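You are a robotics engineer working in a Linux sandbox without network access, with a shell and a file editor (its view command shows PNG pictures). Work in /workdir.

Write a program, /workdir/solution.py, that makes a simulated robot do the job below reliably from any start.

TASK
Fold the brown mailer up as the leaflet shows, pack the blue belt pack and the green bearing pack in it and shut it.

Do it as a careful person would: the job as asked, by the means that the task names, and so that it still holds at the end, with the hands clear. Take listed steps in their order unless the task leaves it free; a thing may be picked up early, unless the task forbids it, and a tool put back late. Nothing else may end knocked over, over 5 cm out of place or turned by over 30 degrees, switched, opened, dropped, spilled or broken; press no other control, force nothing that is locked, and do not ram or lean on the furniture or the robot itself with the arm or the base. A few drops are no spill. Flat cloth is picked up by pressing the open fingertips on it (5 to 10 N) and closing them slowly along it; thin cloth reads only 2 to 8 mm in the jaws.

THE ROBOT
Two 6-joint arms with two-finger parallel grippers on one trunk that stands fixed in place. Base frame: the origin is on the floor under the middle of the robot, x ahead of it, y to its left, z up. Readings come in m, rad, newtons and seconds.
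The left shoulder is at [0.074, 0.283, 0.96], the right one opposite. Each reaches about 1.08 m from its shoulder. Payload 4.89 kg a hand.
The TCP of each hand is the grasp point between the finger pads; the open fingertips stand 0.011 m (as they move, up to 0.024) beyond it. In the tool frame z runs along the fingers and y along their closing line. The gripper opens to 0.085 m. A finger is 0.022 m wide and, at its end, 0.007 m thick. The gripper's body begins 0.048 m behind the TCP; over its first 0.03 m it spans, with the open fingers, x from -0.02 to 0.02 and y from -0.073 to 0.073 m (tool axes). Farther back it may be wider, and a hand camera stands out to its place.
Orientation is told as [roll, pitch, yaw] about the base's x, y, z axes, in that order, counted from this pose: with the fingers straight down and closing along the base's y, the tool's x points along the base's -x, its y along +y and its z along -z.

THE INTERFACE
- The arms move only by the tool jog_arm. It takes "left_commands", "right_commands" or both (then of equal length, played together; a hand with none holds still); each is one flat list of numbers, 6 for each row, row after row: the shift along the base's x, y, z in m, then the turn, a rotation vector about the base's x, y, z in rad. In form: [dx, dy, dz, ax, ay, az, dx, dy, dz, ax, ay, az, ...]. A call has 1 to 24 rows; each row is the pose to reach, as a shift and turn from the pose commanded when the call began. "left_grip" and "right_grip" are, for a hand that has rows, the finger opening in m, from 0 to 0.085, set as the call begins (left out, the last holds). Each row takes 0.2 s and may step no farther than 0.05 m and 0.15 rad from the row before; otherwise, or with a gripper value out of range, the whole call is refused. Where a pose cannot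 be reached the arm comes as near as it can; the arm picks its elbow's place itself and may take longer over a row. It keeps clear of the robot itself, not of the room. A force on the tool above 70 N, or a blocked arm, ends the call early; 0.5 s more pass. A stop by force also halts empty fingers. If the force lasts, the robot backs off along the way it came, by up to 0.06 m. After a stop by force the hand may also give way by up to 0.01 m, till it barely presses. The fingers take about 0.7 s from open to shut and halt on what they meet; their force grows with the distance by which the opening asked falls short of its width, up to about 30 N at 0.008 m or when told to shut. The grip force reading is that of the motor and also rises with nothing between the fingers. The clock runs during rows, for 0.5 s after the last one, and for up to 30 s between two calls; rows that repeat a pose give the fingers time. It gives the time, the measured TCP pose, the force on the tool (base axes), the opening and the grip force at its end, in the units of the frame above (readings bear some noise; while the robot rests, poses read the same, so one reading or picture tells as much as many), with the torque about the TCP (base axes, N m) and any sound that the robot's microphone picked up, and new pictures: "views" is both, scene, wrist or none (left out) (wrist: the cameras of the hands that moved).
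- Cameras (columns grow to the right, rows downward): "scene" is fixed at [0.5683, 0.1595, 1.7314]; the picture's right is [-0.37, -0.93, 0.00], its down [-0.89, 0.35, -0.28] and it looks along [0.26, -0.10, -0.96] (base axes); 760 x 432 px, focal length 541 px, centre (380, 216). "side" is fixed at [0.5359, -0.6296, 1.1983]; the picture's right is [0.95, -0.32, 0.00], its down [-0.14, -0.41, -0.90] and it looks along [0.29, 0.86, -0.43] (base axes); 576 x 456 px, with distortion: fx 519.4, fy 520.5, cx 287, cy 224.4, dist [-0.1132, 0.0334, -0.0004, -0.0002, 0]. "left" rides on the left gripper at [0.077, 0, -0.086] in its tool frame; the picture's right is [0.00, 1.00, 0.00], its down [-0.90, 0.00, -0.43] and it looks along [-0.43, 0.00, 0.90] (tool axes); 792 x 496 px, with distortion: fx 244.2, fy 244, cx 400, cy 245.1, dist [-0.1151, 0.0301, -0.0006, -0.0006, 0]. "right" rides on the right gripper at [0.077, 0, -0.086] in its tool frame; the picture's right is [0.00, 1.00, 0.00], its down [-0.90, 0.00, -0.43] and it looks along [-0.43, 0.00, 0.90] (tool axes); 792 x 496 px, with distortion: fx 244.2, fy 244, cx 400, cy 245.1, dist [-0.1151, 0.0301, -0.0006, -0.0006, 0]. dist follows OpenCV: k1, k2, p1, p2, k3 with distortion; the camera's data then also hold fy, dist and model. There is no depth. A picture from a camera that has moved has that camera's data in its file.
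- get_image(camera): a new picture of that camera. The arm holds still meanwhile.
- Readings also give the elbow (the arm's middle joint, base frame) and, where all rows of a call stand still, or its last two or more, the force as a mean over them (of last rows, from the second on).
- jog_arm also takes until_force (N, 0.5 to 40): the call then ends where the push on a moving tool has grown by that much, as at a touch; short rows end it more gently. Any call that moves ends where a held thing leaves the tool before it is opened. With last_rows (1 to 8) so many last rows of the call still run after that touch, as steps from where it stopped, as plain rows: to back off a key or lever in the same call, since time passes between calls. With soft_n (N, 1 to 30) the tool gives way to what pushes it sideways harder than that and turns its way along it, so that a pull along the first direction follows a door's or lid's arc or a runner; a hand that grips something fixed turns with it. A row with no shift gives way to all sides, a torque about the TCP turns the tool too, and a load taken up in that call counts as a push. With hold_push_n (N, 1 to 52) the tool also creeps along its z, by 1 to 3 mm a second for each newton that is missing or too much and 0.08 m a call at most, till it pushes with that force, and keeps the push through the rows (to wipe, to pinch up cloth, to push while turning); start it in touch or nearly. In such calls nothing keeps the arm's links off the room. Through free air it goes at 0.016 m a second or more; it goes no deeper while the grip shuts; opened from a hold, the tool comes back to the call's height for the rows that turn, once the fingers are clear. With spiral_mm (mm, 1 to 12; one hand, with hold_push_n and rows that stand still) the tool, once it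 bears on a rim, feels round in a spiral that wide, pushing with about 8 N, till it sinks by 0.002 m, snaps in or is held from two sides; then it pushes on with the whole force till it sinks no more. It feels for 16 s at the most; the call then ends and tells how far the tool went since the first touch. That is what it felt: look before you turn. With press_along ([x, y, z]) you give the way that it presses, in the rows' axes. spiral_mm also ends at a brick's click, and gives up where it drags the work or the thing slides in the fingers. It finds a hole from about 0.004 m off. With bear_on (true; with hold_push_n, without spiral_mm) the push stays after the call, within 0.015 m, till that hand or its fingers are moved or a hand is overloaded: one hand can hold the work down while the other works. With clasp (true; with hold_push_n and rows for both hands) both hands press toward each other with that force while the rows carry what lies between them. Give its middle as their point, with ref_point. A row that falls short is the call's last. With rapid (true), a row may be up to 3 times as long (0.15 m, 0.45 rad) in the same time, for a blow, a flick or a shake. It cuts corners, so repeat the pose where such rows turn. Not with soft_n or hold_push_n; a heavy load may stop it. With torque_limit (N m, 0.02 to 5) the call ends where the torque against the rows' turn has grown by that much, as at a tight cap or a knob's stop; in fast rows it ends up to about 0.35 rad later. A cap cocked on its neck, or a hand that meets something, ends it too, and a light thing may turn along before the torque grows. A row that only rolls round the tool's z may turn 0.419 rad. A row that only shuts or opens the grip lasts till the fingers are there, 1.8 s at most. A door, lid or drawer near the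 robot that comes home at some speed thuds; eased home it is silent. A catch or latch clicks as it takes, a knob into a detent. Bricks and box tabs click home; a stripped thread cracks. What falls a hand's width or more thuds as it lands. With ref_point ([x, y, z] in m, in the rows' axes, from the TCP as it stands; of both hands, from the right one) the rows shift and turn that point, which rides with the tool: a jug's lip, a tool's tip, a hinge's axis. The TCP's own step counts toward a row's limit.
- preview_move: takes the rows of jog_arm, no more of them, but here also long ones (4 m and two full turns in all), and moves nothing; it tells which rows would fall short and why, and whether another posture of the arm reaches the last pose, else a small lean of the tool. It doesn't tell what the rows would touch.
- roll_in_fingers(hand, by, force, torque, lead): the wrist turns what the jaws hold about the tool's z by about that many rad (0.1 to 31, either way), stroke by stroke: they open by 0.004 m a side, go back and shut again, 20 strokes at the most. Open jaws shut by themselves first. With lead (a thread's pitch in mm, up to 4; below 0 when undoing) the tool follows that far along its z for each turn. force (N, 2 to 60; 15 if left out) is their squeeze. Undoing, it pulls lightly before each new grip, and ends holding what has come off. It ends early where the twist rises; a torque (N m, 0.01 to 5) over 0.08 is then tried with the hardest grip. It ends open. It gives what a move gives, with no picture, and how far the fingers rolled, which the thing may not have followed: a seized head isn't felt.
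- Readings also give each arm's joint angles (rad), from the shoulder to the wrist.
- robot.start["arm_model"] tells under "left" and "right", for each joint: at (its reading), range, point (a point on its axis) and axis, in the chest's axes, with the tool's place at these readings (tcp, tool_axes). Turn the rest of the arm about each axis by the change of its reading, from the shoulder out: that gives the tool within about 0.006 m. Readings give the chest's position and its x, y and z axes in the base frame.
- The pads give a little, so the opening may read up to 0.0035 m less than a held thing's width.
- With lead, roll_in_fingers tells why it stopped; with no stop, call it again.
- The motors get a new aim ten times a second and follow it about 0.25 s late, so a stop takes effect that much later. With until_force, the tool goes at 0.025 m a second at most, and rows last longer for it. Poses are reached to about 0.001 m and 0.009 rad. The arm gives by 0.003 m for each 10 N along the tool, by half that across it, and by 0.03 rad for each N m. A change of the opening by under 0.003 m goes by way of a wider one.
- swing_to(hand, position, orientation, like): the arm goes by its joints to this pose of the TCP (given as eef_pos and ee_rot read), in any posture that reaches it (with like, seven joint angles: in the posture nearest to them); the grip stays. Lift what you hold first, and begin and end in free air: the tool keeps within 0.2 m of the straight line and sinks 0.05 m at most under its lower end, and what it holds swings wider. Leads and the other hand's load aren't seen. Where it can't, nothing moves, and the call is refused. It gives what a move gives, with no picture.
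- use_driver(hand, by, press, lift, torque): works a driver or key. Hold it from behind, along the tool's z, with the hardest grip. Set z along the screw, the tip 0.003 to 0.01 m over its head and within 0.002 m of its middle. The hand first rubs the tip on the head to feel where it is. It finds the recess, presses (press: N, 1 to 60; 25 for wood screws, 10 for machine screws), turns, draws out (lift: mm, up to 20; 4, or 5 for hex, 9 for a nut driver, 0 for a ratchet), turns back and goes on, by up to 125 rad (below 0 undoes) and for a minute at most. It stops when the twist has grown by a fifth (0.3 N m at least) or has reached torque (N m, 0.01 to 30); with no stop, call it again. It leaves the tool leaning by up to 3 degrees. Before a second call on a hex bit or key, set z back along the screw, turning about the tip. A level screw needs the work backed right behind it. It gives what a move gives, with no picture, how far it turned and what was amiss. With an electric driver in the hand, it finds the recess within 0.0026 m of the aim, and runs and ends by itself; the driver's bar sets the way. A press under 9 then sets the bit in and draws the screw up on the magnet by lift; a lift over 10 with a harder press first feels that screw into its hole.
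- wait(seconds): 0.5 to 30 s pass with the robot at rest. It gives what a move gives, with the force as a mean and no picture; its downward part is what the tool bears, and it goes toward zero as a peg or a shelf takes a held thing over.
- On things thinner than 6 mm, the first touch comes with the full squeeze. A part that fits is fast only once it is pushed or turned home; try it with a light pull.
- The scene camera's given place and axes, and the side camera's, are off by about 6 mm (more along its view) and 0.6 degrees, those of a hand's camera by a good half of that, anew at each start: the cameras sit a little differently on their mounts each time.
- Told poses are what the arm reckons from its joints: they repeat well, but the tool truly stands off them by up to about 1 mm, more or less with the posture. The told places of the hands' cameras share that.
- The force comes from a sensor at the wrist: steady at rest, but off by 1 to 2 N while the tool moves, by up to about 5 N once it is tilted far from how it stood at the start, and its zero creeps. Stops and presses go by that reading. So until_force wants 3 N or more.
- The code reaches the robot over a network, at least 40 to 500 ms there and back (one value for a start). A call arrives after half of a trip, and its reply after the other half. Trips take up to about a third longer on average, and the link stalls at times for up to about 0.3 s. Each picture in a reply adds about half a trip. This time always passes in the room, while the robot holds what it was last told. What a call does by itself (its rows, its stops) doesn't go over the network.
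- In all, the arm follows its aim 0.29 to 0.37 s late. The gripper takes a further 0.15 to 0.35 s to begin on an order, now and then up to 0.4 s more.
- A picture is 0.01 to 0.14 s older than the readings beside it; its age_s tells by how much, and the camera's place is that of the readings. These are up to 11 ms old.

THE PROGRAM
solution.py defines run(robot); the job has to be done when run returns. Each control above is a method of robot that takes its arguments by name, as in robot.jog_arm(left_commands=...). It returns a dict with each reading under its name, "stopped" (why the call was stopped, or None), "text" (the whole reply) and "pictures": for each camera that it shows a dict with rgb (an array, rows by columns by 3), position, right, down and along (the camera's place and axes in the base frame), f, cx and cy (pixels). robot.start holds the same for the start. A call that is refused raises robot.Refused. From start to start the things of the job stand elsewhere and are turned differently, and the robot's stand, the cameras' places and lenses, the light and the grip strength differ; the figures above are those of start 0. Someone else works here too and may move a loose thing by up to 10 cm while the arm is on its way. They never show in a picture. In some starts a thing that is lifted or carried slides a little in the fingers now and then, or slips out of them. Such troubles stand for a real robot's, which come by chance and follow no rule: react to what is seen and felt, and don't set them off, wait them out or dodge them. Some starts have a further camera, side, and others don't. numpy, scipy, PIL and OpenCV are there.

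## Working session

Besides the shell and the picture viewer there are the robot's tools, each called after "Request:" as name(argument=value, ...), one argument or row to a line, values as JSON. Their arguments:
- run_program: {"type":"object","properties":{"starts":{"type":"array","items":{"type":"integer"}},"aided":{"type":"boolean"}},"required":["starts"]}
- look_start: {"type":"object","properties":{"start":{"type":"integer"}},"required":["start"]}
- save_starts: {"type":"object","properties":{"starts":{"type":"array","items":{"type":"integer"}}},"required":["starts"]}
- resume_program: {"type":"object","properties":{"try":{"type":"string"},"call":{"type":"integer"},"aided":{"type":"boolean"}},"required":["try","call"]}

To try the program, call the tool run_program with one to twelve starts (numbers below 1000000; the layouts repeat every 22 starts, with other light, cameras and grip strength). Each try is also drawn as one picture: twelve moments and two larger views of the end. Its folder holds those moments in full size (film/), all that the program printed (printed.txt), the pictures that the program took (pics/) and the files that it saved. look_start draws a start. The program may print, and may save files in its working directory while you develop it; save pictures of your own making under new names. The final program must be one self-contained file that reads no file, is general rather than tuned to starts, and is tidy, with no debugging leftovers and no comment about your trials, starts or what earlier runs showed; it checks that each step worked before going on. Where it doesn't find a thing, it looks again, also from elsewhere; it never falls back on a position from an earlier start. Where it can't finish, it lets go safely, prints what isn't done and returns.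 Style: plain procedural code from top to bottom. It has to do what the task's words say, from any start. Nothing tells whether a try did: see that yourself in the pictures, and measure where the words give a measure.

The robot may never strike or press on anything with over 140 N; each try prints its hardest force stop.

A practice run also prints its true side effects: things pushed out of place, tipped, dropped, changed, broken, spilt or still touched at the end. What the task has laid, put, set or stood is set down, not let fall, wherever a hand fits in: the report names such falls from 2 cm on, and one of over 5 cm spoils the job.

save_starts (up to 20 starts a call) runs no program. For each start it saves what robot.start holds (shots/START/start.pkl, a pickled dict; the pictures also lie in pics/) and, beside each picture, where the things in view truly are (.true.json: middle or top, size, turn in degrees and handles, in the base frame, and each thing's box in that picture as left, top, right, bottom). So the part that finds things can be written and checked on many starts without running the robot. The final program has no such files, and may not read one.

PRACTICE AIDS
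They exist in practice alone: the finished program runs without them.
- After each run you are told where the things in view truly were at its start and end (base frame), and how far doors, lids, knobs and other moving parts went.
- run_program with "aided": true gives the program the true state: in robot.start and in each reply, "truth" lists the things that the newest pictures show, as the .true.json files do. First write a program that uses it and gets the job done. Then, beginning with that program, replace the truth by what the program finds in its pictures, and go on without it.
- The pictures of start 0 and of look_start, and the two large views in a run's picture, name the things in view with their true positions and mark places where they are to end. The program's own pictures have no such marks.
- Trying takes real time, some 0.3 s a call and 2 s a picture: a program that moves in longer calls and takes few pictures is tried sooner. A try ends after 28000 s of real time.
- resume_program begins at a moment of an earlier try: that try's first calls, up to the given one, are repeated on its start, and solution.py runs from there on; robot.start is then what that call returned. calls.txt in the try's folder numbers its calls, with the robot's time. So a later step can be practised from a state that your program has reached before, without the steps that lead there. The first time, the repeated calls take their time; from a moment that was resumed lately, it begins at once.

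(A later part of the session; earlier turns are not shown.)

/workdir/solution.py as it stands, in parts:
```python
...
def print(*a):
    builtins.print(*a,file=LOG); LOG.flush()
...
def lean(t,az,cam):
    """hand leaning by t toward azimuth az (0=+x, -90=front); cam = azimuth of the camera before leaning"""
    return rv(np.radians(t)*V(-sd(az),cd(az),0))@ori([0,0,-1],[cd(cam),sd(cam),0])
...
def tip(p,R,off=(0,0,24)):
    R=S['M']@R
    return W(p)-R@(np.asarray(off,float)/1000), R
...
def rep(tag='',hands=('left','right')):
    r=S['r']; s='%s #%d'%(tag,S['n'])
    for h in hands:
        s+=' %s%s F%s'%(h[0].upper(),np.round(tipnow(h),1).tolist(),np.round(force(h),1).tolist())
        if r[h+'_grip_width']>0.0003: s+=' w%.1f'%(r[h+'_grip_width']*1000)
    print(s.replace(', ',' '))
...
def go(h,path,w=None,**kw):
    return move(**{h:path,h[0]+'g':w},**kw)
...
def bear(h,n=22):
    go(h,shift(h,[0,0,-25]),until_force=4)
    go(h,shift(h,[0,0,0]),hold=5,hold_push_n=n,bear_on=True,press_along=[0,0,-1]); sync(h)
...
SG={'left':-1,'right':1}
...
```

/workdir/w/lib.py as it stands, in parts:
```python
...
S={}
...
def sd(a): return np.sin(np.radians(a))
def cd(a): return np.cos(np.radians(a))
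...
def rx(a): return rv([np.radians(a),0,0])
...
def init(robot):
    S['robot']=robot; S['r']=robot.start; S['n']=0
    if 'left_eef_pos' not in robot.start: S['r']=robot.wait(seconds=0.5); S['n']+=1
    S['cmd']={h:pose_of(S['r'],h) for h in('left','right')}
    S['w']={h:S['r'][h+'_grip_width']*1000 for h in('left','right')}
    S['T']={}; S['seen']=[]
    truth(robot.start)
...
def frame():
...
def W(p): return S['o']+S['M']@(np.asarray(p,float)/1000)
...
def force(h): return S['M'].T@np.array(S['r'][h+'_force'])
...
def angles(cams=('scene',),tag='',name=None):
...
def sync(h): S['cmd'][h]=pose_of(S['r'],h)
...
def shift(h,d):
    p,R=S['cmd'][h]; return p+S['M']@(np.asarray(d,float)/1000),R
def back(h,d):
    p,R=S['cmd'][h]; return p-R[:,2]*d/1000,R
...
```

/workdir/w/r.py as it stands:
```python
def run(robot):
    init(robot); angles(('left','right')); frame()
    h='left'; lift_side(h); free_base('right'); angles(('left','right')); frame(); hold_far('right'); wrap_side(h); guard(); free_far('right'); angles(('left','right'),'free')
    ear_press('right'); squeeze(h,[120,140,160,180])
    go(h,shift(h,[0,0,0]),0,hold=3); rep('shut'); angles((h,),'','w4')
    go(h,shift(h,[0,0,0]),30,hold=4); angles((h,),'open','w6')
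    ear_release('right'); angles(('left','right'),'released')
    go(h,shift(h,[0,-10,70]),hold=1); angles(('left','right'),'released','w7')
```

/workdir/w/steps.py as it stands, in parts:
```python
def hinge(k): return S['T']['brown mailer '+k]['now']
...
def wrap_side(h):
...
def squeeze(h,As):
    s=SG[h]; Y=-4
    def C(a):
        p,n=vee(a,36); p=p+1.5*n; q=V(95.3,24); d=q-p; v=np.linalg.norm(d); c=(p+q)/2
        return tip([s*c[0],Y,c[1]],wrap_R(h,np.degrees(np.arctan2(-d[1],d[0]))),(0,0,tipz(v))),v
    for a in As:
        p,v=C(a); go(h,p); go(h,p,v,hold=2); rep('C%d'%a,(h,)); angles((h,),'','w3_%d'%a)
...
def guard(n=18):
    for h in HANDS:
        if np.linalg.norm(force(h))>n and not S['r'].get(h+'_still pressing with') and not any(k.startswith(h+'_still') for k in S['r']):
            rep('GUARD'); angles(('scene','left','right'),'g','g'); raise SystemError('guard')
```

```bash
cd /workdir; cat > w/chk.py <<'E'
import sys,symtable,builtins
src=open(sys.argv[1]).read(); t=symtable.symtable(src,'s','exec')
top={s.get_name() for s in t.get_symbols() if s.is_assigned() or s.is_imported() or s.is_namespace()}|set(dir(builtins))
used=set()
def walk(t):
    for s in t.get_symbols():
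        if s.is_global() and s.is_referenced():
            used.add(s.get_name())
            if s.get_name() not in top: print('UNDEFINED',s.get_name(),'in',t.get_name())
    for c in t.get_children(): walk(c)
walk(t)
if len(sys.argv)>2: print('unused',top-set(dir(builtins))-used)
E
echo 'python3 w/chk.py solution.py' >> mk
cat >> w/steps.py <<'E'
def hold_far(h):
    s=SG[h]; R=lean(20,90-90*s,-90)
    go(h,[tip([s*150,0,130],R),tip([s*45,0,110],R),tip([s*45,0,16],R)],0,hold=1); bear(h,25); rep('hold')
E
sed -i "s/h='left'; lift_side(h); free_base('right'); angles(('left','right')); frame(); hold_far/h='left'; hold_far/" w/r.py; ./mk
```

```text
(no output)
```

Request:
resume_program(
  try="020_start7",
  call=84,
  aided=true,
)

```text
start 7: the program ran to its end; ended at 202 s after 51 calls; force stops 0; side effects: mailer left side is still touched; mailer left inner is still touched; picture: runs/021_start7/film.png
truly, at the start (base frame, m): brown mailer middle [0.751, 0.106, 0.741], turned -95.0 degrees; blue belt pack middle [0.933, 0.372, 0.748], turned -41.0 degrees; brown mailer inside top [0.755, 0.106, 0.743], turned -95.0 degrees; green bearing pack middle [0.914, -0.151, 0.748], turned 3.0 degrees; brown mailer right inner wall middle [0.735, -0.08, 0.741], turned to 0.0 degrees (shut 90.0, open 0.0); brown mailer left front ear middle [0.677, 0.228, 0.741], turned to -0.0 degrees (shut 90.0, open 0.0); green cloth middle [0.738, -0.399, 0.755], its own corners [[0.784, -0.355, 0.741], [0.672, -0.386, 0.741], [0.655, -0.457, 0.741], [0.863, -0.426, 0.741]], 30% lying open; brown mailer right front ear middle [0.657, -0.001, 0.741], turned to -0.0 degrees (shut 90.0, open 0.0); brown mailer right wall top middle [0.738, -0.048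, 0.741], turned to 0.0 degrees (shut 90.0, open 0.0); brown mailer left inner wall middle [0.767, 0.292, 0.741], turned to 0.0 degrees (shut 90.0, open 0.0); brown mailer left wall top middle [0.764, 0.261, 0.741], turned to 0.0 degrees (shut 90.0, open 0.0); brown mailer left outer wall middle [0.761, 0.228, 0.741], turned to -0.0 degrees (shut 90.0, open 0.0); brown mailer right outer wall middle [0.74, -0.016, 0.741], turned to -0.0 degrees (shut 90.0, open 0.0); purple dusting nozzle middle [0.902, -0.305, 0.779], turned -90.0 degrees; brown mailer front wall middle [0.666, 0.114, 0.741], turned to 0.0 degrees (shut 90.0, open 0.0); brown mailer right back ear middle [0.825, -0.015, 0.741], turned to 0.0 degrees (shut 90.0, open 0.0)
truly, at the end (base frame, m): brown mailer middle [0.599, 0.105, 0.788], turned -85.0 degrees; blue belt pack middle [0.933, 0.372, 0.748], turned -41.0 degrees; brown mailer inside top [0.604, 0.106, 0.787], turned -85.0 degrees; green bearing pack middle [0.914, -0.151, 0.748], turned 3.0 degrees; brown mailer left wall top middle [0.623, 0.193, 0.852], turned to 39.4 degrees (shut 90.0, open 0.0); brown mailer left front ear middle [0.577, 0.187, 0.845], turned to 89.1 degrees (shut 90.0, open 0.0); brown mailer left inner wall middle [0.614, 0.175, 0.832], turned to 103.7 degrees (shut 90.0, open 0.0); brown mailer left outer wall middle [0.606, 0.196, 0.825], turned to 88.2 degrees (shut 90.0, open 0.0); brown mailer left back ear middle [0.64, 0.198, 0.808], turned to 89.0 degrees (shut 90.0, open 0.0); brown mailer front wall middle [0.562, 0.094, 0.843], turned to 79.5 degrees (shut 90.0, open 0.0); brown mailer left lid wing middle [0.705, 0.203, 0.865], turned to 43.9 degrees (shut 90.0, open 0.0); brown mailer back wall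 middle [0.667, 0.112, 0.78], turned to 79.0 degrees (shut 90.0, open 0.0); brown mailer right inner wall middle [0.619, -0.079, 0.769], turned to 0.9 degrees (shut 90.0, open 0.0); brown mailer lid middle [0.724, 0.109, 0.842], turned to 0.1 degrees (shut 90.0, open 0.0); brown mailer right front ear middle [0.591, -0.002, 0.822], turned to 63.4 degrees (shut 90.0, open 0.0); brown mailer right wall top middle [0.615, -0.048, 0.771], turned to 1.2 degrees (shut 90.0, open 0.0)
truly, parts that move: brown mailer right inner wall turns from 90 (shut) to 0 (open) degrees: 0 at the start, 0 to 0.9 on the way, 0.9 at the end; brown mailer left front ear turns from 90 (shut) to 0 (open) degrees: -0 at the start, -0 to 114.7 on the way, 89.1 at the end; brown mailer right front ear turns from 90 (shut) to 0 (open) degrees: -0 at the start, -0 to 81.2 on the way, 63.4 at the end; brown mailer right wall top turns from 90 (shut) to 0 (open) degrees: 0 at the start, -0.6 to 1.2 on the way, 1.2 at the end; brown mailer left inner wall turns from 90 (shut) to 0 (open) degrees: 0 at the start, 0 to 117.3 on the way, 103.7 at the end; brown mailer left wall top turns from 90 (shut) to 0 (open) degrees: 0 at the start, 0 to 56.2 on the way, 39.4 at the end; brown mailer left outer wall turns from 90 (shut) to 0 (open) degrees: -0 at the start, -0 to 97.1 on the way, 88.2 at the end; brown mailer right outer wall turns from 90 (shut) to 0 (open) degrees: -0 at the start, -0 to 0.2 on the way, 0.1 at the end
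```

```bash
cd /workdir; ./lg
```

```text
/workdir/runs/021_start7
   A  #2 [0, 0, 1] -85.0 0 bw=68 fw=68 lbe=83 lfe=83 low=37 rbe=81 rfe=81 RW=48
hold #5 L[-227.7 -84.6 113.2] F[-0.4 0.3 -3.8] R[45.3 0.3 1.8] F[1.9 -7.8 24.7]
over #7 L[-74.1 -4.3 47.3] F[-1.2 -0.2 0.6] w60.1 R[45.1 0.8 1.8] F[1.7 -6.4 24.6]
   A  #8 [0, 1, 1] -85.0 0 bw=68 fw=68 lbe=114 lfe=114 liw=23 LW=44 low=97 lwt=54 rbe=81 rfe=81
C100 #10 L[-73.7 -4.7 43.0] F[0.1 -1.9 1.0] w56.6
   A  #11 [0, 1, 1] -85.0 0 bw=68 fw=68 lbe=106 lfe=106 liw=44 LW=44 low=94 lwt=51 rbe=81 rfe=81
   A free #15 [0, 1, 1] -85.0 0 bw=68 fw=68 lbe=105 lfe=105 liw=46 LW=44 low=93 lwt=50 rbe=81 rfe=81 RW=48
   A above #17 [0, 1, 1] -85.0 0 bw=67 fw=68 lbe=104 lfe=104 liw=47 LW=44 low=93 lwt=50 rbe=81 rfe=81 RW=48
touch #18 R[77.4 0.6 66.2] F[-1.6 -0.1 -1.3] w85.0
   A  #19 [0, 1, 2] -85.0 0 bw=67 fw=68 lbe=104 lfe=104 liw=47 LW=44 low=93 lwt=50 rbe=80 rfe=80 RW=48
press #20 R[77.8 0.7 64.0] F[-2.0 1.2 4.3] w75.3
   A  #21 [0, 1, 2] -85.0 0 bw=71 fw=73 lbe=103 lfe=102 liw=47 LW=44 low=93 lwt=50 rbe=75 rfe=77 RW=48
press #22 R[77.0 0.8 62.3] F[-2.0 0.4 3.4] w64.4
   A  #23 [0, 1, 2] -85.0 0 bw=75 fw=78 lbe=100 lfe=102 liw=46 LW=44 low=93 lwt=50 rbe=74 rfe=77 RW=48
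press #24 R[77.5 0.5 59.4] F[-1.9 0.8 0.8] w59.3
   A  #25 [0, 1, 2] -85.0 1 bw=76 fw=78 lbe=99 lfe=97 liw=46 LW=44 low=92 lwt=52 rbe=63 rfe=68 RW=48
press #26 R[77.1 0.4 56.5] F[-1.6 0.1 -0.8] w51.5
   A  #27 [0, 1, 2] -85.0 0 bw=76 fw=78 lbe=98 lfe=96 liw=46 LW=44 low=92 lwt=52 rbe=63 rfe=66 RW=48
C120 #29 L[-76.5 -4.4 36.0] F[0.4 0.7 0.3] w45.6
   A  #30 [-1, 1, 2] -85.0 0 bw=75 fw=78 lbe=94 lfe=92 liw=66 LW=44 low=90 lwt=54 rbe=63 rfe=64 RW=48
C140 #32 L[-80.1 -3.2 31.7] F[-0.2 0.3 1.4] w35.5
   A  #33 [-2, 1, 1] -85.0 0 bw=75 fw=78 lbe=90 lfe=89 liw=91 LW=44 low=89 lwt=46 rbe=63 rfe=63 RW=48
   !!#34 stopped in row 2 (left hand): the held thing left the tool; the commanded pose is now the measured one
C160 #36 L[-85.4 -3.5 27.5] F[-0.8 -0.0 3.8] w28.1
   A  #37 [-4, 1, 2] -86.0 0 bw=76 fw=79 lbe=89 lfe=89 liw=111 LW=44 low=89 lwt=39 rbe=61 rfe=62 RW=48
C180 #39 L[-90.1 -3.2 27.3] F[-0.7 -2.5 8.2] w23.0
   A  #40 [-6, 1, 1] -86.0 0 bw=77 fw=79 lbe=89 lfe=90 liw=116 LW=44 low=90 lwt=43 rbe=60 rfe=60 RW=48
shut #41 L[-91.1 -3.0 27.3] F[-4.5 -0.9 8.9] w20.3 R[77.3 -0.2 56.7] F[-1.5 -0.1 -2.2] w51.5
   A  #42 [-6, 1, 1] -86.0 0 bw=78 fw=80 lbe=90 lfe=90 liw=117 LW=44 low=90 lwt=46 rbe=60 rfe=60 RW=48
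   A open #44 [-7, 0, 1] -85.0 0 bw=80 fw=80 lbe=89 lfe=89 liw=112 LW=44 low=89 lwt=41 rbe=58 rfe=60 RW=48
   A released #48 [-10, 1, 2] -86.0 0 bw=79 fw=80 lbe=89 lfe=89 liw=108 LW=44 low=89 lwt=42 RW=48
   A released #51 [-16, -28, 48] -85.0 32 bw=79 fw=80 lbe=89 lfe=89 liw=104 LW=44 low=88 lwt=39 rfe=63
```

```bash
cd /workdir
cat >> w/steps.py <<'E'
def about_x(P,y,z,a):
    """pose P turned by a about the mailer's x axis through (y,z)"""
    Q=S['M']@rx(a)@S['M'].T; c=W([0,y,z]); return c+Q@(P[0]-c),Q@P[1]
def ear_pinch(h):
    s=SG[h]
    P=lambda y,z,f,x=92: tip([s*x,y,z],lean(f,-90,-90))
    go(h,[P(-40,120,35,150),P(-30,80,35,94)],26,hold=1)
    for e,y,f in ((-1,-17,35),(1,29,15)):
        p=P(y,36,f); go(h,[P(y-10,75,f,94),P(y,36,f,93)],26,hold=1); go(h,p,0,hold=3); rep('pinch',(h,))
        go(h,[about_x(p,e*56.5,1.5,e*a) for a in range(4,23,3)],hold=1); rep('turned',(h,)); angles((h,),'','p%d'%e)
        go(h,[about_x(p,e*56.5,1.5,e*a) for a in (17,12)],hold=1)
        go(h,shift(h,[0,0,0]),26,hold=3); go(h,shift(h,[0,-8,45])); angles((h,),'rest')
    go(h,[P(-5,70,35,94),P(8.5,28,35,93)],hold=1); angles((h,),'','p2')
    go(h,P(8.5,28,35,91),0,hold=3); rep('pinch',(h,)); angles((h,),'','p3')
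    for z in (22,16,11):
        go(h,P(8.5,z,35,91),step=0.003,hold=1); rep('drag',(h,)); angles((h,),'','p4_%d'%z)
def ear_free(h):
    s=SG[h]
    go(h,shift(h,[0,0,2]),24,hold=3); go(h,[shift(h,[0,-25,60]),shift(h,[s*70,-40,110])])
E
cat > w/r.py <<'E'
def run(robot):
    init(robot); angles(('left','right')); frame()
    h='left'; ear_pinch('right'); guard(45)
    assert min(hinge('front wall'),hinge('back wall'))>84
    squeeze(h,[120,140,160,180])
    go(h,shift(h,[0,0,0]),0,hold=3); rep('shut'); angles((h,),'','w4')
    go(h,shift(h,[0,0,0]),30,hold=4); angles((h,),'open','w6')
    go(h,shift(h,[0,-10,70]),hold=1); angles(('left','right'),'released','w7')
E
./mk
```

```text
(no output)
```

Request:
resume_program(
  try="021_start7",
  call=99,
  aided=true,
)

```text
start 7: the program crashed; ended at 194 s after 29 calls; force stops 0; side effects: mailer right front ear is still touched; mailer right back ear is still touched; mailer left inner is still touched; picture: runs/022_start7/film.png
truly, at the start (base frame, m): brown mailer middle [0.751, 0.106, 0.741], turned -95.0 degrees; blue belt pack middle [0.933, 0.372, 0.748], turned -41.0 degrees; brown mailer inside top [0.755, 0.106, 0.743], turned -95.0 degrees; green bearing pack middle [0.914, -0.151, 0.748], turned 3.0 degrees; brown mailer right inner wall middle [0.735, -0.08, 0.741], turned to 0.0 degrees (shut 90.0, open 0.0); brown mailer left front ear middle [0.677, 0.228, 0.741], turned to -0.0 degrees (shut 90.0, open 0.0); green cloth middle [0.738, -0.399, 0.755], its own corners [[0.784, -0.355, 0.741], [0.672, -0.386, 0.741], [0.655, -0.457, 0.741], [0.863, -0.426, 0.741]], 30% lying open; brown mailer right front ear middle [0.657, -0.001, 0.741], turned to -0.0 degrees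 (shut 90.0, open 0.0); brown mailer right wall top middle [0.738, -0.048, 0.741], turned to 0.0 degrees (shut 90.0, open 0.0); brown mailer left inner wall middle [0.767, 0.292, 0.741], turned to 0.0 degrees (shut 90.0, open 0.0); brown mailer left wall top middle [0.764, 0.261, 0.741], turned to 0.0 degrees (shut 90.0, open 0.0); brown mailer left outer wall middle [0.761, 0.228, 0.741], turned to -0.0 degrees (shut 90.0, open 0.0); brown mailer right outer wall middle [0.74, -0.016, 0.741], turned to -0.0 degrees (shut 90.0, open 0.0); purple dusting nozzle middle [0.902, -0.305, 0.779], turned -90.0 degrees; brown mailer front wall middle [0.666, 0.114, 0.741], turned to 0.0 degrees (shut 90.0, open 0.0); brown mailer right back ear middle [0.825, -0.015, 0.741], turned to 0.0 degrees (shut 90.0, open 0.0)
truly, at the end (base frame, m): brown mailer middle [0.63, 0.091, 0.741], turned -85.0 degrees; blue belt pack middle [0.933, 0.372, 0.748], turned -41.0 degrees; brown mailer inside top [0.634, 0.091, 0.743], turned -85.0 degrees; green bearing pack middle [0.914, -0.151, 0.748], turned 3.0 degrees; brown mailer left wall top middle [0.622, 0.182, 0.802], turned to 53.1 degrees (shut 90.0, open 0.0); brown mailer right front ear middle [0.602, -0.001, 0.772], turned to 91.8 degrees (shut 90.0, open 0.0); brown mailer left inner wall middle [0.625, 0.151, 0.799], turned to 47.6 degrees (shut 90.0, open 0.0); brown mailer left outer wall middle [0.622, 0.184, 0.771], turned to 89.2 degrees (shut 90.0, open 0.0); brown mailer left front ear middle [0.588, 0.178, 0.772], turned to 89.4 degrees (shut 90.0, open 0.0); brown mailer right back ear middle [0.67, 0.004, 0.77], turned to 91.8 degrees (shut 90.0, open 0.0); brown mailer left back ear middle [0.655, 0.183,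 0.77], turned to 89.4 degrees (shut 90.0, open 0.0); brown mailer right outer wall middle [0.64, -0.032, 0.742], turned to 0.1 degrees (shut 90.0, open 0.0); brown mailer right wall top middle [0.642, -0.064, 0.742], turned to -0.6 degrees (shut 90.0, open 0.0); brown mailer left lid wing middle [0.673, 0.194, 0.856], turned to 34.9 degrees (shut 90.0, open 0.0); brown mailer right lid wing middle [0.685, -0.002, 0.856], turned to 47.6 degrees (shut 90.0, open 0.0); brown mailer front wall middle [0.57, 0.086, 0.77], turned to 83.9 degrees (shut 90.0, open 0.0)
truly, parts that move: brown mailer right inner wall turns from 90 (shut) to 0 (open) degrees: 0 at the start, 0 to 0.6 on the way, 0.6 at the end; brown mailer left front ear turns from 90 (shut) to 0 (open) degrees: -0 at the start, -0 to 114.7 on the way, 89.4 at the end; brown mailer right front ear turns from 90 (shut) to 0 (open) degrees: -0 at the start, -0 to 91.8 on the way, 91.8 at the end; brown mailer right wall top turns from 90 (shut) to 0 (open) degrees: 0 at the start, -0.6 to 0 on the way, -0.6 at the end; brown mailer left inner wall turns from 90 (shut) to 0 (open) degrees: 0 at the start, 0 to 50.7 on the way, 47.6 at the end; brown mailer left wall top turns from 90 (shut) to 0 (open) degrees: 0 at the start, 0 to 54.3 on the way, 53.1 at the end; brown mailer left outer wall turns from 90 (shut) to 0 (open) degrees: -0 at the start, -0 to 97.1 on the way, 89.2 at the end; brown mailer right outer wall turns from 90 (shut) to 0 (open) degrees: -0 at the start, -0 to 0.1 on the way, 0.1 at the end
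Traceback (most recent call last):
  File "solution.py", line 297, in run
    assert min(hinge('front wall'),hinge('back wall'))>84
           ^^^^^^^^^^^^^^^^^^^^^^^^^^^^^^^^^^^^^^^^^^^^^^
AssertionError
```

```bash
cd /workdir; ./lg
```

```text
/workdir/runs/022_start7
   A  #2 [0, 0, 1] -85.0 0 bw=68 fw=68 lbe=105 lfe=105 liw=46 LW=44 low=93 lwt=50 rbe=81 rfe=81 RW=48
pinch #5 R[92.3 -16.7 36.4] F[-1.6 -0.7 2.0] w3.1
turned #6 R[92.2 -6.8 19.2] F[0.1 -0.8 1.2] w2.7
   A  #7 [2, 0, 1] -85.0 0 bw=67 fw=89 lbe=98 lfe=90 liw=50 LW=44 low=90 lwt=50 rbe=81 rfe=90
   A rest #11 [2, 0, 2] -85.0 1 bw=68 fw=80 lbe=98 lfe=91 liw=51 LW=44 low=90 lwt=50 rbe=81 rfe=81 RW=48
pinch #13 R[92.3 29.7 35.8] F[0.1 -1.0 0.8] w2.7
turned #14 R[91.8 19.0 25.1] F[-0.3 -0.4 5.8] w2.7
   A  #15 [1, 1, 2] -85.0 2 bw=89 fw=80 lbe=90 lfe=91 liw=49 LW=34 low=90 lwt=52 rbe=90 rfe=81 RW=48
   A rest #19 [1, 1, 2] -86.0 0 bw=80 fw=80 lbe=90 lfe=89 liw=48 LW=36 low=89 lwt=53 rbe=81 rfe=81 RW=48
   A  #21 [2, 1, 2] -86.0 0 bw=80 fw=80 lbe=90 lfe=90 liw=48 LW=36 low=89 lwt=53 rbe=81 rfe=81 RW=48
pinch #22 R[91.7 9.1 28.5] F[0.6 -1.1 1.8] w2.7
   A  #23 [1, 1, 2] -85.0 0 bw=80 fw=80 lbe=90 lfe=90 liw=48 LW=36 low=89 lwt=53 rbe=90 rfe=90 RW=48
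drag #24 R[91.2 8.9 28.0] F[1.2 -3.1 12.2] w3.1
   A  #25 [1, 1, 1] -85.0 0 bw=80 fw=80 lbe=90 lfe=89 liw=48 LW=36 low=89 lwt=53 rbe=91 rfe=91 RW=48
drag #26 R[90.7 7.9 26.3] F[2.0 -6.9 19.4] w3.1
   A  #27 [1, 1, 1] -85.0 0 bw=82 fw=81 lbe=89 lfe=89 liw=48 LW=36 low=89 lwt=53 rbe=92 rfe=92 RW=48
drag #28 R[90.4 6.9 20.9] F[2.4 -10.4 21.4] w3.1
   A  #29 [1, 1, 1] -85.0 0 bw=87 fw=84 lbe=89 lfe=89 liw=48 LW=35 low=89 lwt=53 rbe=92 rfe=92 RW=48
Traceback (most recent call last):
  File "solution.py", line 297, in run
    assert min(hinge('front wall'),hinge('back wall'))>84
           ^^^^^^^^^^^^^^^^^^^^^^^^^^^^^^^^^^^^^^^^^^^^^^
AssertionError
```

```bash
cd /workdir
cat > w/r.py <<'E'
def run(robot):
    init(robot); angles(('left','right')); frame()
    h='right'
    for z in (1,2,3):
        go(h,shift(h,[0,0,-13 if z==1 else -4]),step=0.003,hold=1); rep('drag',(h,)); angles((h,),'','p4_%d'%z)
        if min(hinge('front wall'),hinge('back wall'))>89: break
    go(h,shift(h,[0,0,6]),step=0.003,hold=1); rep('ease',(h,)); angles((h,))
    h='left'
    squeeze(h,[120,140,160,180])
    go(h,shift(h,[0,0,0]),0,hold=3); rep('shut'); angles((h,),'','w4')
    go(h,shift(h,[0,0,0]),30,hold=4); angles((h,),'open','w6')
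    go(h,shift(h,[0,-10,70]),hold=1); angles(('left','right'),'released','w7')
E
./mk
```

```text
(no output)
```

Request:
resume_program(
  try="022_start7",
  call=128,
  aided=true,
)

```text
start 7: the program ran to its end; ended at 216 s after 25 calls; force stops 0; side effects: mailer right front ear is still touched; mailer right back ear is still touched; picture: runs/023_start7/film.png
truly, at the start (base frame, m): brown mailer middle [0.751, 0.106, 0.741], turned -95.0 degrees; blue belt pack middle [0.933, 0.372, 0.748], turned -41.0 degrees; brown mailer inside top [0.755, 0.106, 0.743], turned -95.0 degrees; green bearing pack middle [0.914, -0.151, 0.748], turned 3.0 degrees; brown mailer right inner wall middle [0.735, -0.08, 0.741], turned to 0.0 degrees (shut 90.0, open 0.0); brown mailer left front ear middle [0.677, 0.228, 0.741], turned to -0.0 degrees (shut 90.0, open 0.0); green cloth middle [0.738, -0.399, 0.755], its own corners [[0.784, -0.355, 0.741], [0.672, -0.386, 0.741], [0.655, -0.457, 0.741], [0.863, -0.426, 0.741]], 30% lying open; brown mailer right front ear middle [0.657, -0.001, 0.741], turned to -0.0 degrees (shut 90.0, open 0.0); brown mailer right wall top middle [0.738, -0.048, 0.741], turned to 0.0 degrees (shut 90.0, open 0.0); brown mailer left inner wall middle [0.767, 0.292, 0.741], turned to 0.0 degrees (shut 90.0, open 0.0); brown mailer left wall top middle [0.764, 0.261, 0.741], turned to 0.0 degrees (shut 90.0, open 0.0); brown mailer left outer wall middle [0.761, 0.228, 0.741], turned to -0.0 degrees (shut 90.0, open 0.0); brown mailer right outer wall middle [0.74, -0.016, 0.741], turned to -0.0 degrees (shut 90.0, open 0.0); purple dusting nozzle middle [0.902, -0.305, 0.779], turned -90.0 degrees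; brown mailer front wall middle [0.666, 0.114, 0.741], turned to 0.0 degrees (shut 90.0, open 0.0); brown mailer right back ear middle [0.825, -0.015, 0.741], turned to 0.0 degrees (shut 90.0, open 0.0)
truly, at the end (base frame, m): brown mailer middle [0.631, 0.092, 0.742], turned -85.0 degrees; blue belt pack middle [0.933, 0.372, 0.748], turned -41.0 degrees; brown mailer inside top [0.635, 0.092, 0.743], turned -85.0 degrees; green bearing pack middle [0.914, -0.151, 0.748], turned 3.0 degrees; brown mailer right front ear middle [0.607, 0.0, 0.768], turned to 90.3 degrees (shut 90.0, open 0.0); brown mailer right back ear middle [0.668, 0.005, 0.768], turned to 90.3 degrees (shut 90.0, open 0.0); brown mailer right outer wall middle [0.641, -0.031, 0.742], turned to 0.7 degrees (shut 90.0, open 0.0); brown mailer left inner wall middle [0.623, 0.177, 0.802], turned to 79.5 degrees (shut 90.0, open 0.0); brown mailer left wall top middle [0.621, 0.207, 0.798], turned to 33.7 degrees (shut 90.0, open 0.0); brown mailer left lid wing middle [0.671, 0.198, 0.855], turned to 12.0 degrees (shut 90.0, open 0.0); brown mailer right wall top middle [0.643, -0.063, 0.742], turned to -0.6 degrees (shut 90.0, open 0.0); brown mailer left front ear middle [0.593, 0.179, 0.768], turned to 88.7 degrees (shut 90.0, open 0.0); brown mailer left outer wall middle [0.622, 0.196, 0.768], turned to 66.9 degrees (shut 90.0, open 0.0); brown mailer right lid wing middle [0.676, -0.001, 0.855], turned to 47.6 degrees (shut 90.0, open 0.0); brown mailer right inner wall middle [0.646, -0.094, 0.742], turned to 0.5 degrees (shut 90.0, open 0.0); brown mailer front wall middle [0.575, 0.087, 0.77], turned to 92.0 degrees (shut 90.0, open 0.0)
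truly, parts that move: brown mailer right inner wall turns from 90 (shut) to 0 (open) degrees: 0 at the start, 0 to 0.6 on the way, 0.5 at the end; brown mailer left front ear turns from 90 (shut) to 0 (open) degrees: -0 at the start, -0 to 105.2 on the way, 88.7 at the end; brown mailer right front ear turns from 90 (shut) to 0 (open) degrees: -0 at the start, -0 to 91.8 on the way, 90.3 at the end; brown mailer right wall top turns from 90 (shut) to 0 (open) degrees: 0 at the start, -0.6 to 0 on the way, -0.6 at the end; brown mailer left inner wall turns from 90 (shut) to 0 (open) degrees: 0 at the start, 0 to 122.2 on the way, 79.5 at the end; brown mailer left wall top turns from 90 (shut) to 0 (open) degrees: 0 at the start, 0 to 57.3 on the way, 33.7 at the end; brown mailer left outer wall turns from 90 (shut) to 0 (open) degrees: -0 at the start, -0 to 93.4 on the way, 66.9 at the end; brown mailer right outer wall turns from 90 (shut) to 0 (open) degrees: -0 at the start, -0 to 0.7 on the way, 0.7 at the end
```

```bash
cd /workdir; ./lg
```

```text
/workdir/runs/023_start7
   A  #2 [0, 0, 1] -85.0 0 bw=87 fw=84 lfe=89 liw=48 LW=35 low=89 lwt=53 rbe=92 rfe=92 RW=48
drag #3 R[89.0 7.4 12.6] F[4.2 -9.1 30.2] w3.1
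   A  #4 [0, 0, 1] -85.0 0 bw=92 fw=91 lfe=89 liw=46 LW=-3 low=88 lwt=56 rbe=91 rfe=91 RW=48
ease #5 R[89.4 7.5 12.3] F[2.6 -6.1 16.9] w3.1
   A  #6 [0, 0, 1] -85.0 0 bw=92 fw=91 lfe=89 liw=46 LW=-3 low=88 lwt=56 rbe=91 rfe=91 RW=48
C120 #8 L[-75.2 -4.0 34.3] F[0.1 -0.6 -0.6] w46.0
   A  #9 [0, 0, 1] -85.0 0 bw=92 fw=91 lfe=89 liw=68 LW=-2 low=88 lwt=55 rbe=91 rfe=91 RW=48
C140 #11 L[-78.6 -3.9 28.9] F[-0.7 0.8 -1.8] w35.1
   A  #12 [0, 0, 1] -85.0 0 bw=92 fw=91 lfe=90 liw=86 LW=-2 low=88 lwt=55 rbe=91 rfe=91 RW=48
C160 #14 L[-83.8 -4.1 24.7] F[0.5 -0.0 -1.4] w23.0
   A  #15 [0, 0, 2] -85.0 0 bw=92 fw=91 lfe=90 liw=104 low=89 lwt=55 rbe=91 rfe=91 RW=48
C180 #17 L[-89.8 -3.5 23.1] F[0.2 0.9 -0.6] w11.7
   A  #18 [0, 0, 2] -85.0 0 bw=92 fw=91 lfe=90 liw=122 LW=-2 low=90 lwt=55 rbe=91 rfe=91 RW=48
shut #19 L[-90.3 -4.0 24.1] F[-1.7 0.3 0.8] w9.7 R[89.5 8.3 12.7] F[2.4 -4.5 17.6] w3.1
   A  #20 [0, 0, 2] -85.0 0 bw=92 fw=91 lfe=90 liw=122 LW=-2 low=90 lwt=57 rbe=91 rfe=91 RW=48
   A open #22 [0, 1, 1] -85.0 0 bw=92 fw=91 lfe=90 liw=111 LW=-2 low=90 lwt=53 rbe=90 rfe=90 RW=48
   A released #25 [-1, 2, 2] -85.0 0 bw=92 fw=92 lfe=89 liw=80 LW=12 low=67 lwt=34 rbe=90 rfe=90 RW=48
```

```bash
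cd /workdir
cat > w/r.py <<'E'
def run(robot):
    init(robot); angles(('left','right')); frame()
    h='left'
    for i in range(4):
        go(h,shift(h,[0,0,-5]),step=0.003,hold=1); rep('drag',(h,)); angles((h,),'','d%d'%i)
        if force(h)[2]>42: break
    sync(h)
    go(h,shift(h,[0,0,4]),30,hold=4); angles((h,),'open','w6')
    go(h,shift(h,[0,-10,70]),hold=1); angles(('left','right'),'released','w7')
    R=lean(30,-90,-90)
    def at(a,r=80): return tip([-30,56.5+r*sd(a)-6*cd(a),59.5+r*cd(a)+6*sd(a)],R)
    go(h,[tip([-30,0,140],R),at(-10)],0)
    a0=0
    for a in (25,50,75,100):
        go(h,[at(b) for b in range(a0,a+1,5)],until_force=15); rep('lid',(h,)); angles((h,)); stop=S['r']['stopped']; a0=a
        if stop: break
    go(h,[at(b) for b in range(a-10,-1,-10)],hold=1); angles((h,'scene'),'rest','lid')
E
./mk
```

```text
(no output)
```

Request:
resume_program(
  try="023_start7",
  call=148,
  aided=true,
)

```text
start 7: the program ran to its end; ended at 236 s after 27 calls; force stops 0; side effects: mailer right front ear is still touched; mailer right back ear is still touched; picture: runs/024_start7/film.png
truly, at the start (base frame, m): brown mailer middle [0.751, 0.106, 0.741], turned -95.0 degrees; blue belt pack middle [0.933, 0.372, 0.748], turned -41.0 degrees; brown mailer inside top [0.755, 0.106, 0.743], turned -95.0 degrees; green bearing pack middle [0.914, -0.151, 0.748], turned 3.0 degrees; brown mailer right inner wall middle [0.735, -0.08, 0.741], turned to 0.0 degrees (shut 90.0, open 0.0); brown mailer left front ear middle [0.677, 0.228, 0.741], turned to -0.0 degrees (shut 90.0, open 0.0); green cloth middle [0.738, -0.399, 0.755], its own corners [[0.784, -0.355, 0.741], [0.672, -0.386, 0.741], [0.655, -0.457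, 0.741], [0.863, -0.426, 0.741]], 30% lying open; brown mailer right front ear middle [0.657, -0.001, 0.741], turned to -0.0 degrees (shut 90.0, open 0.0); brown mailer right wall top middle [0.738, -0.048, 0.741], turned to 0.0 degrees (shut 90.0, open 0.0); brown mailer left inner wall middle [0.767, 0.292, 0.741], turned to 0.0 degrees (shut 90.0, open 0.0); brown mailer left wall top middle [0.764, 0.261, 0.741], turned to 0.0 degrees (shut 90.0, open 0.0); brown mailer left outer wall middle [0.761, 0.228, 0.741], turned to -0.0 degrees (shut 90.0, open 0.0); brown mailer right outer wall middle [0.74, -0.016, 0.741], turned to -0.0 degrees (shut 90.0, open 0.0); purple dusting nozzle middle [0.902, -0.305, 0.779], turned -90.0 degrees; brown mailer front wall middle [0.666, 0.114, 0.741], turned to 0.0 degrees (shut 90.0, open 0.0); brown mailer right back ear middle [0.825, -0.015, 0.741], turned to 0.0 degrees (shut 90.0, open 0.0)
truly, at the end (base frame, m): brown mailer middle [0.633, 0.092, 0.742], turned -86.0 degrees; blue belt pack middle [0.933, 0.372, 0.748], turned -41.0 degrees; brown mailer inside top [0.637, 0.093, 0.743], turned -86.0 degrees; green bearing pack middle [0.914, -0.151, 0.748], turned 3.0 degrees; brown mailer right front ear middle [0.608, 0.0, 0.768], turned to 89.6 degrees (shut 90.0, open 0.0); brown mailer right back ear middle [0.669, 0.005, 0.768], turned to 89.8 degrees (shut 90.0, open 0.0); brown mailer right outer wall middle [0.641, -0.03, 0.742], turned to 0.7 degrees (shut 90.0, open 0.0); brown mailer right wall top middle [0.643, -0.062, 0.742], turned to -0.6 degrees (shut 90.0, open 0.0); brown mailer lid middle [0.735, 0.099, 0.827], turned to -63.0 degrees (shut 90.0, open 0.0); brown mailer right inner wall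 middle [0.645, -0.094, 0.742], turned to 0.5 degrees (shut 90.0, open 0.0); brown mailer front wall middle [0.578, 0.089, 0.771], turned to 92.0 degrees (shut 90.0, open 0.0); brown mailer back wall middle [0.688, 0.096, 0.771], turned to 92.4 degrees (shut 90.0, open 0.0); brown mailer left lid wing middle [0.726, 0.201, 0.832], turned to 13.5 degrees (shut 90.0, open 0.0); brown mailer left inner wall middle [0.626, 0.195, 0.806], turned to 71.0 degrees (shut 90.0, open 0.0); brown mailer right lid wing middle [0.734, 0.002, 0.84], turned to 47.5 degrees (shut 90.0, open 0.0); brown mailer left back ear middle [0.657, 0.185, 0.769], turned to 88.3 degrees (shut 90.0, open 0.0)
truly, parts that move: brown mailer right inner wall turns from 90 (shut) to 0 (open) degrees: 0 at the start, 0 to 0.5 on the way, 0.5 at the end; brown mailer left front ear turns from 90 (shut) to 0 (open) degrees: -0 at the start, -0 to 90.1 on the way, 88.7 at the end; brown mailer right front ear turns from 90 (shut) to 0 (open) degrees: -0 at the start, -0 to 91.8 on the way, 89.6 at the end; brown mailer right wall top turns from 90 (shut) to 0 (open) degrees: 0 at the start, -0.6 to 0 on the way, -0.6 at the end; brown mailer left inner wall turns from 90 (shut) to 0 (open) degrees: 0 at the start, 0 to 122.2 on the way, 71 at the end; brown mailer left wall top turns from 90 (shut) to 0 (open) degrees: 0 at the start, 0 to 59.9 on the way, 35.2 at the end; brown mailer left outer wall turns from 90 (shut) to 0 (open) degrees: -0 at the start, -0 to 90.5 on the way, 67.8 at the end; brown mailer right outer wall turns from 90 (shut) to 0 (open) degrees: -0 at the start, -0 to 0.7 on the way, 0.7 at the end
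```

```bash
cd /workdir; ./lg
```

```text
/workdir/runs/024_start7
   A  #2 [0, 0, 2] -85.0 0 bw=92 fw=91 lfe=90 liw=122 LW=-2 low=90 lwt=57 rbe=91 rfe=91 RW=48
drag #3 L[-90.5 -4.5 22.5] F[-2.8 0.1 8.8] w9.7
   A  #4 [0, 1, 1] -85.0 0 bw=92 fw=91 lfe=90 liw=121 LW=-2 low=90 lwt=58 rbe=91 rfe=91 RW=48
drag #5 L[-90.4 -4.5 22.4] F[-4.4 -3.1 21.7] w9.7
   A  #6 [0, 1, 1] -85.0 0 bw=92 fw=91 lfe=90 liw=121 LW=-2 low=90 lwt=59 rbe=91 rfe=91 RW=48
drag #7 L[-90.4 -4.3 22.3] F[-5.7 -4.4 30.9] w9.7
   A  #8 [0, 1, 1] -85.0 0 bw=92 fw=91 lfe=90 liw=120 LW=-2 low=90 lwt=59 rbe=91 rfe=91 RW=48
drag #9 L[-90.4 -3.5 20.1] F[-7.5 -7.4 37.4] w9.7
   A  #10 [0, 1, 1] -85.0 0 bw=92 fw=91 lfe=90 liw=120 LW=-2 low=90 lwt=60 rbe=91 rfe=91 RW=48
   A open #12 [0, 1, 1] -85.0 0 bw=92 fw=91 lfe=90 liw=113 low=90 lwt=55 rbe=91 rfe=91 RW=48
   A released #15 [0, 1, 1] -85.0 0 bw=92 fw=92 lfe=89 liw=78 LW=12 low=68 lwt=35 rbe=90 rfe=90 RW=48
lid #17 L[-30.4 82.9 117.9] F[0.6 -3.5 -1.8]
   A  #18 [-2, 4, 2] -87.0 0 bw=92 fw=92 liw=71 LW=14 l=-31 rbe=90 rfe=89 RW=48
lid #19 L[-30.4 111.8 98.3] F[0.4 -1.8 -0.9]
   A  #20 [-2, 4, 2] -87.0 0 bw=92 fw=92 lbe=88 LW=14 l=-58 rbe=90 rfe=89 RW=48
lid #21 L[-30.9 130.4 69.9] F[-1.2 0.4 0.2]
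   A  #22 [-2, 4, 1] -87.0 0 bw=92 fw=92 lbe=88 LW=14 l=-88 rbe=90 rfe=89 RW=48
lid #23 L[-30.3 135.0 37.5] F[0.1 0.1 3.2]
   A  #24 [-2, 4, 1] -87.0 0 bw=92 fw=92 lbe=88 LW=14 l=-115 rbe=90 rfe=90 RW=48 tf=5
   A rest #27 [-1, 3, 2] -86.0 0 bw=92 fw=92 lbe=88 liw=71 LW=14 l=-63 rbe=90 rfe=90 RW=48
```

```bash
cd /workdir
cat >> w/steps.py <<'E'
def ear_hold(h):
    s=SG[h]
    P=lambda y,z,f=35,x=91: tip([s*x,y,z],lean(f,-90,-90))
    go(h,[P(-40,120,35,150),P(-20,80,35,94),P(8.5,30,35,93)],26,hold=1)
    go(h,P(8.5,30),0,hold=3); rep('pinch',(h,)); angles((h,),'','p3')
    go(h,P(8.5,10),step=0.004,hold=1); rep('drag',(h,)); angles((h,))
    go(h,P(8.5,-2),step=0.003,hold=1); rep('drag',(h,)); angles((h,))
    go(h,shift(h,[0,0,6]),step=0.003,hold=1); rep('ease',(h,)); angles((h,),'','p4')
def lid_back(h,top=90):
    R=lean(30,-90,-90); s=SG[h]
    def at(a,r=80): return tip([s*30,56.5+r*sd(a)-6*cd(a),59.5+r*cd(a)+6*sd(a)],R)
    go(h,[tip([s*150,0,170],R),tip([s*30,0,150],R),at(-10)],0)
    go(h,[at(b) for b in range(0,top+1,10)],hold=1); rep('lid',(h,)); angles((h,))
    go(h,[at(b) for b in range(top-10,9,-15)]+[tip([s*150,0,170],R)]); angles((h,),'rest')
E
cat > w/r.py <<'E'
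def run(robot):
    init(robot); angles(('left','right')); frame()
    ear_hold('right'); guard(45)
    assert min(hinge('front wall'),hinge('back wall'))>87
    h='left'; lid_back(h,80); angles(('left','right')); frame(); wrap_side(h); guard(30)
    squeeze(h,[120,140,160,180])
    go(h,shift(h,[0,0,0]),0,hold=3); rep('shut'); angles((h,),'','w4')
    go(h,shift(h,[0,0,0]),30,hold=4); angles((h,),'open','w6')
    go(h,shift(h,[0,-10,70]),hold=1); angles(('left','right'),'released','w7')
E
./mk
```

```text
(no output)
```

Request:
resume_program(
  try="014_start7",
  call=94,
  aided=true,
)

```text
start 7: the program ran to its end; ended at 203 s after 43 calls; force stops 0; side effects: mailer right front ear is still touched; mailer right back ear is still touched; picture: runs/025_start7/film.png
truly, at the start (base frame, m): brown mailer middle [0.751, 0.106, 0.741], turned -95.0 degrees; blue belt pack middle [0.933, 0.372, 0.748], turned -41.0 degrees; brown mailer inside top [0.755, 0.106, 0.743], turned -95.0 degrees; green bearing pack middle [0.914, -0.151, 0.748], turned 3.0 degrees; brown mailer right inner wall middle [0.735, -0.08, 0.741], turned to 0.0 degrees (shut 90.0, open 0.0); brown mailer left front ear middle [0.677, 0.228, 0.741], turned to -0.0 degrees (shut 90.0, open 0.0); green cloth middle [0.738, -0.399, 0.755], its own corners [[0.784, -0.355, 0.741], [0.672, -0.386, 0.741], [0.655, -0.457, 0.741], [0.863, -0.426, 0.741]], 30% lying open; brown mailer right front ear middle [0.657, -0.001, 0.741], turned to -0.0 degrees (shut 90.0, open 0.0); brown mailer right wall top middle [0.738, -0.048, 0.741], turned to 0.0 degrees (shut 90.0, open 0.0); brown mailer left inner wall middle [0.767, 0.292, 0.741], turned to 0.0 degrees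 (shut 90.0, open 0.0); brown mailer left wall top middle [0.764, 0.261, 0.741], turned to 0.0 degrees (shut 90.0, open 0.0); brown mailer left outer wall middle [0.761, 0.228, 0.741], turned to -0.0 degrees (shut 90.0, open 0.0); brown mailer right outer wall middle [0.74, -0.016, 0.741], turned to -0.0 degrees (shut 90.0, open 0.0); purple dusting nozzle middle [0.902, -0.305, 0.779], turned -90.0 degrees; brown mailer front wall middle [0.666, 0.114, 0.741], turned to 0.0 degrees (shut 90.0, open 0.0); brown mailer right back ear middle [0.825, -0.015, 0.741], turned to 0.0 degrees (shut 90.0, open 0.0)
truly, at the end (base frame, m): brown mailer middle [0.633, 0.094, 0.742], turned -85.0 degrees; blue belt pack middle [0.933, 0.372, 0.748], turned -41.0 degrees; brown mailer inside top [0.637, 0.095, 0.744], turned -85.0 degrees; green bearing pack middle [0.914, -0.151, 0.748], turned 3.0 degrees; brown mailer right front ear middle [0.611, 0.001, 0.768], turned to 88.1 degrees (shut 90.0, open 0.0); brown mailer right back ear middle [0.672, 0.006, 0.768], turned to 88.1 degrees (shut 90.0, open 0.0); brown mailer right outer wall middle [0.644, -0.028, 0.742], turned to 1.0 degrees (shut 90.0, open 0.0); brown mailer left inner wall middle [0.624, 0.198, 0.808], turned to 76.7 degrees (shut 90.0, open 0.0); brown mailer right wall top middle [0.647, -0.06, 0.742], turned to -0.6 degrees (shut 90.0, open 0.0); brown mailer left wall top middle [0.621, 0.223, 0.793], turned to 25.7 degrees (shut 90.0, open 0.0); brown mailer left front ear middle [0.594, 0.182, 0.77], turned to 88.0 degrees (shut 90.0, open 0.0); brown mailer left outer wall middle [0.623, 0.205, 0.766], turned to 51.8 degrees (shut 90.0, open 0.0); brown mailer left lid wing middle [0.703, 0.199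, 0.853], turned to 37.2 degrees (shut 90.0, open 0.0); brown mailer right inner wall middle [0.65, -0.092, 0.742], turned to 0.5 degrees (shut 90.0, open 0.0); brown mailer left back ear middle [0.656, 0.187, 0.77], turned to 88.1 degrees (shut 90.0, open 0.0); brown mailer front wall middle [0.578, 0.089, 0.771], turned to 91.6 degrees (shut 90.0, open 0.0)
truly, parts that move: brown mailer right inner wall turns from 90 (shut) to 0 (open) degrees: 0 at the start, 0 to 0.6 on the way, 0.5 at the end; brown mailer left front ear turns from 90 (shut) to 0 (open) degrees: -0 at the start, -0 to 90.3 on the way, 88 at the end; brown mailer right front ear turns from 90 (shut) to 0 (open) degrees: -0 at the start, -0 to 91 on the way, 88.1 at the end; brown mailer right wall top turns from 90 (shut) to 0 (open) degrees: 0 at the start, -0.6 to 0 on the way, -0.6 at the end; brown mailer left inner wall turns from 90 (shut) to 0 (open) degrees: 0 at the start, 0 to 134.7 on the way, 76.7 at the end; brown mailer left wall top turns from 90 (shut) to 0 (open) degrees: 0 at the start, 0 to 55.3 on the way, 25.7 at the end; brown mailer left outer wall turns from 90 (shut) to 0 (open) degrees: -0 at the start, -0 to 90.6 on the way, 51.8 at the end; brown mailer right outer wall turns from 90 (shut) to 0 (open) degrees: -0 at the start, -0 to 1 on the way, 1 at the end
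```

```bash
cd /workdir; ./lg
```

```text
/workdir/runs/025_start7
   A  #2 [0, 0, 1] -85.0 0 bw=74 fw=78 lbe=83 lfe=83 LW=45 low=37 rbe=81 rfe=81 RW=48
pinch #4 R[91.2 9.2 29.5] F[-0.5 -1.0 1.8] w3.1
   A  #5 [-2, 0, 2] -85.0 0 bw=74 fw=78 lfe=83 rbe=87 rfe=87 RW=48
drag #6 R[90.8 8.5 17.2] F[-0.3 -3.7 16.1] w3.1
   A  #7 [-1, 5, 2] -85.0 0 bw=87 fw=83 lfe=83 rbe=89 rfe=89 RW=48
drag #8 R[90.7 8.9 10.2] F[0.3 -6.3 24.9] w3.1
   A  #9 [-1, 5, 2] -85.0 0 bw=92 fw=91 lfe=86 rbe=89 rfe=89 RW=48
ease #10 R[90.7 8.9 9.7] F[-0.8 -2.5 12.3] w3.1
   A  #11 [-1, 5, 2] -85.0 0 bw=92 fw=92 lfe=87 rbe=89 rfe=89 RW=48
lid #13 L[-31.4 134.2 81.8] F[-0.4 0.7 0.1]
   A  #14 [0, 6, 2] -85.0 0 bw=92 fw=92 lbe=88 LW=45 l=-79 rbe=89 rfe=89 RW=48
   A rest #16 [0, 6, 2] -85.0 0 bw=92 fw=92 LW=45 l=-40 rbe=89 rfe=89 RW=48
   A  #18 [0, 6, 2] -85.0 0 bw=92 fw=92 LW=45 l=-40 rbe=89 rfe=89 RW=48
over #20 L[-74.2 -3.7 48.0] F[-0.7 -0.0 0.2] w59.7 R[92.6 5.6 9.5] F[3.2 -1.4 11.2] w3.1
   A  #21 [3, 0, 1] -85.0 0 bw=92 fw=92 lbe=90 lfe=90 liw=65 LW=38 low=89 lwt=25 rbe=91 rfe=91
C100 #23 L[-74.9 -4.0 43.2] F[-0.5 -0.3 -0.9] w55.8
   A  #24 [3, 0, 1] -85.0 0 bw=92 fw=92 lbe=90 lfe=90 liw=78 LW=36 low=89 lwt=25 rbe=91 rfe=91
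C120 #26 L[-75.6 -4.1 36.5] F[2.2 -0.9 -0.7] w46.4
   A  #27 [3, 0, 1] -85.0 0 bw=92 fw=91 lbe=90 lfe=90 liw=98 LW=37 low=89 lwt=24 rbe=91 rfe=91
C140 #29 L[-79.6 -4.7 30.7] F[2.6 -0.1 -1.3] w34.3
   A  #30 [3, 0, 1] -85.0 0 bw=92 fw=91 lbe=90 lfe=90 liw=120 LW=37 low=90 lwt=23 rbe=91 rfe=91
C160 #32 L[-84.0 -4.1 26.8] F[4.3 0.5 -1.9] w23.0
   A  #33 [2, 0, 1] -85.0 0 bw=92 fw=91 lbe=90 lfe=90 liw=135 LW=37 low=90 lwt=24 rbe=91 rfe=90
C180 #35 L[-89.3 -3.9 26.0] F[6.0 0.2 -0.6] w14.0
   A  #36 [-1, 1, 2] -85.0 0 bw=92 fw=91 lbe=90 lfe=90 liw=128 LW=37 low=91 lwt=43 rbe=88 rfe=88
shut #37 L[-91.1 -4.6 25.9] F[-1.1 0.1 1.2] w9.7 R[90.4 5.1 9.6] F[-2.6 -0.7 12.6] w3.1
   A  #38 [-1, 1, 2] -85.0 1 bw=92 fw=91 lbe=90 lfe=90 liw=124 LW=37 low=91 lwt=55 rbe=88 rfe=88
   A open #40 [-1, 1, 2] -85.0 0 bw=92 fw=91 lbe=90 lfe=90 liw=120 LW=37 low=90 lwt=43 rbe=88 rfe=88
   A released #43 [-1, 0, 2] -85.0 1 bw=92 fw=92 lbe=88 lfe=88 liw=77 LW=37 low=52 lwt=26 rbe=88 rfe=88
```

```bash
cd /workdir; python3 - <<'E'
import cv2,numpy as np
def crop(f,x0,y0,x1,y1,k=3):
    i=cv2.imread(f)[y0:y1,x0:x1]; i=cv2.resize(i,None,fx=k,fy=k,interpolation=cv2.INTER_CUBIC); cv2.putText(i,f[5:],(5,18),0,0.55,(0,0,255),2); return i
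a=[crop('runs/025_start7/w2_left.png',280,130,540,400,2.5),crop('runs/025_start7/w6_left.png',280,130,540,400,2.5)]
b=[crop('runs/018_start7/w3_120_left.png',280,130,540,400,2.5),crop('runs/018_start7/w6_left.png',280,130,540,400,2.5)]
cv2.imwrite('/tmp/m.png',np.vstack([np.hstack(a),np.hstack(b)]))
E
```

```text
(no output)
```

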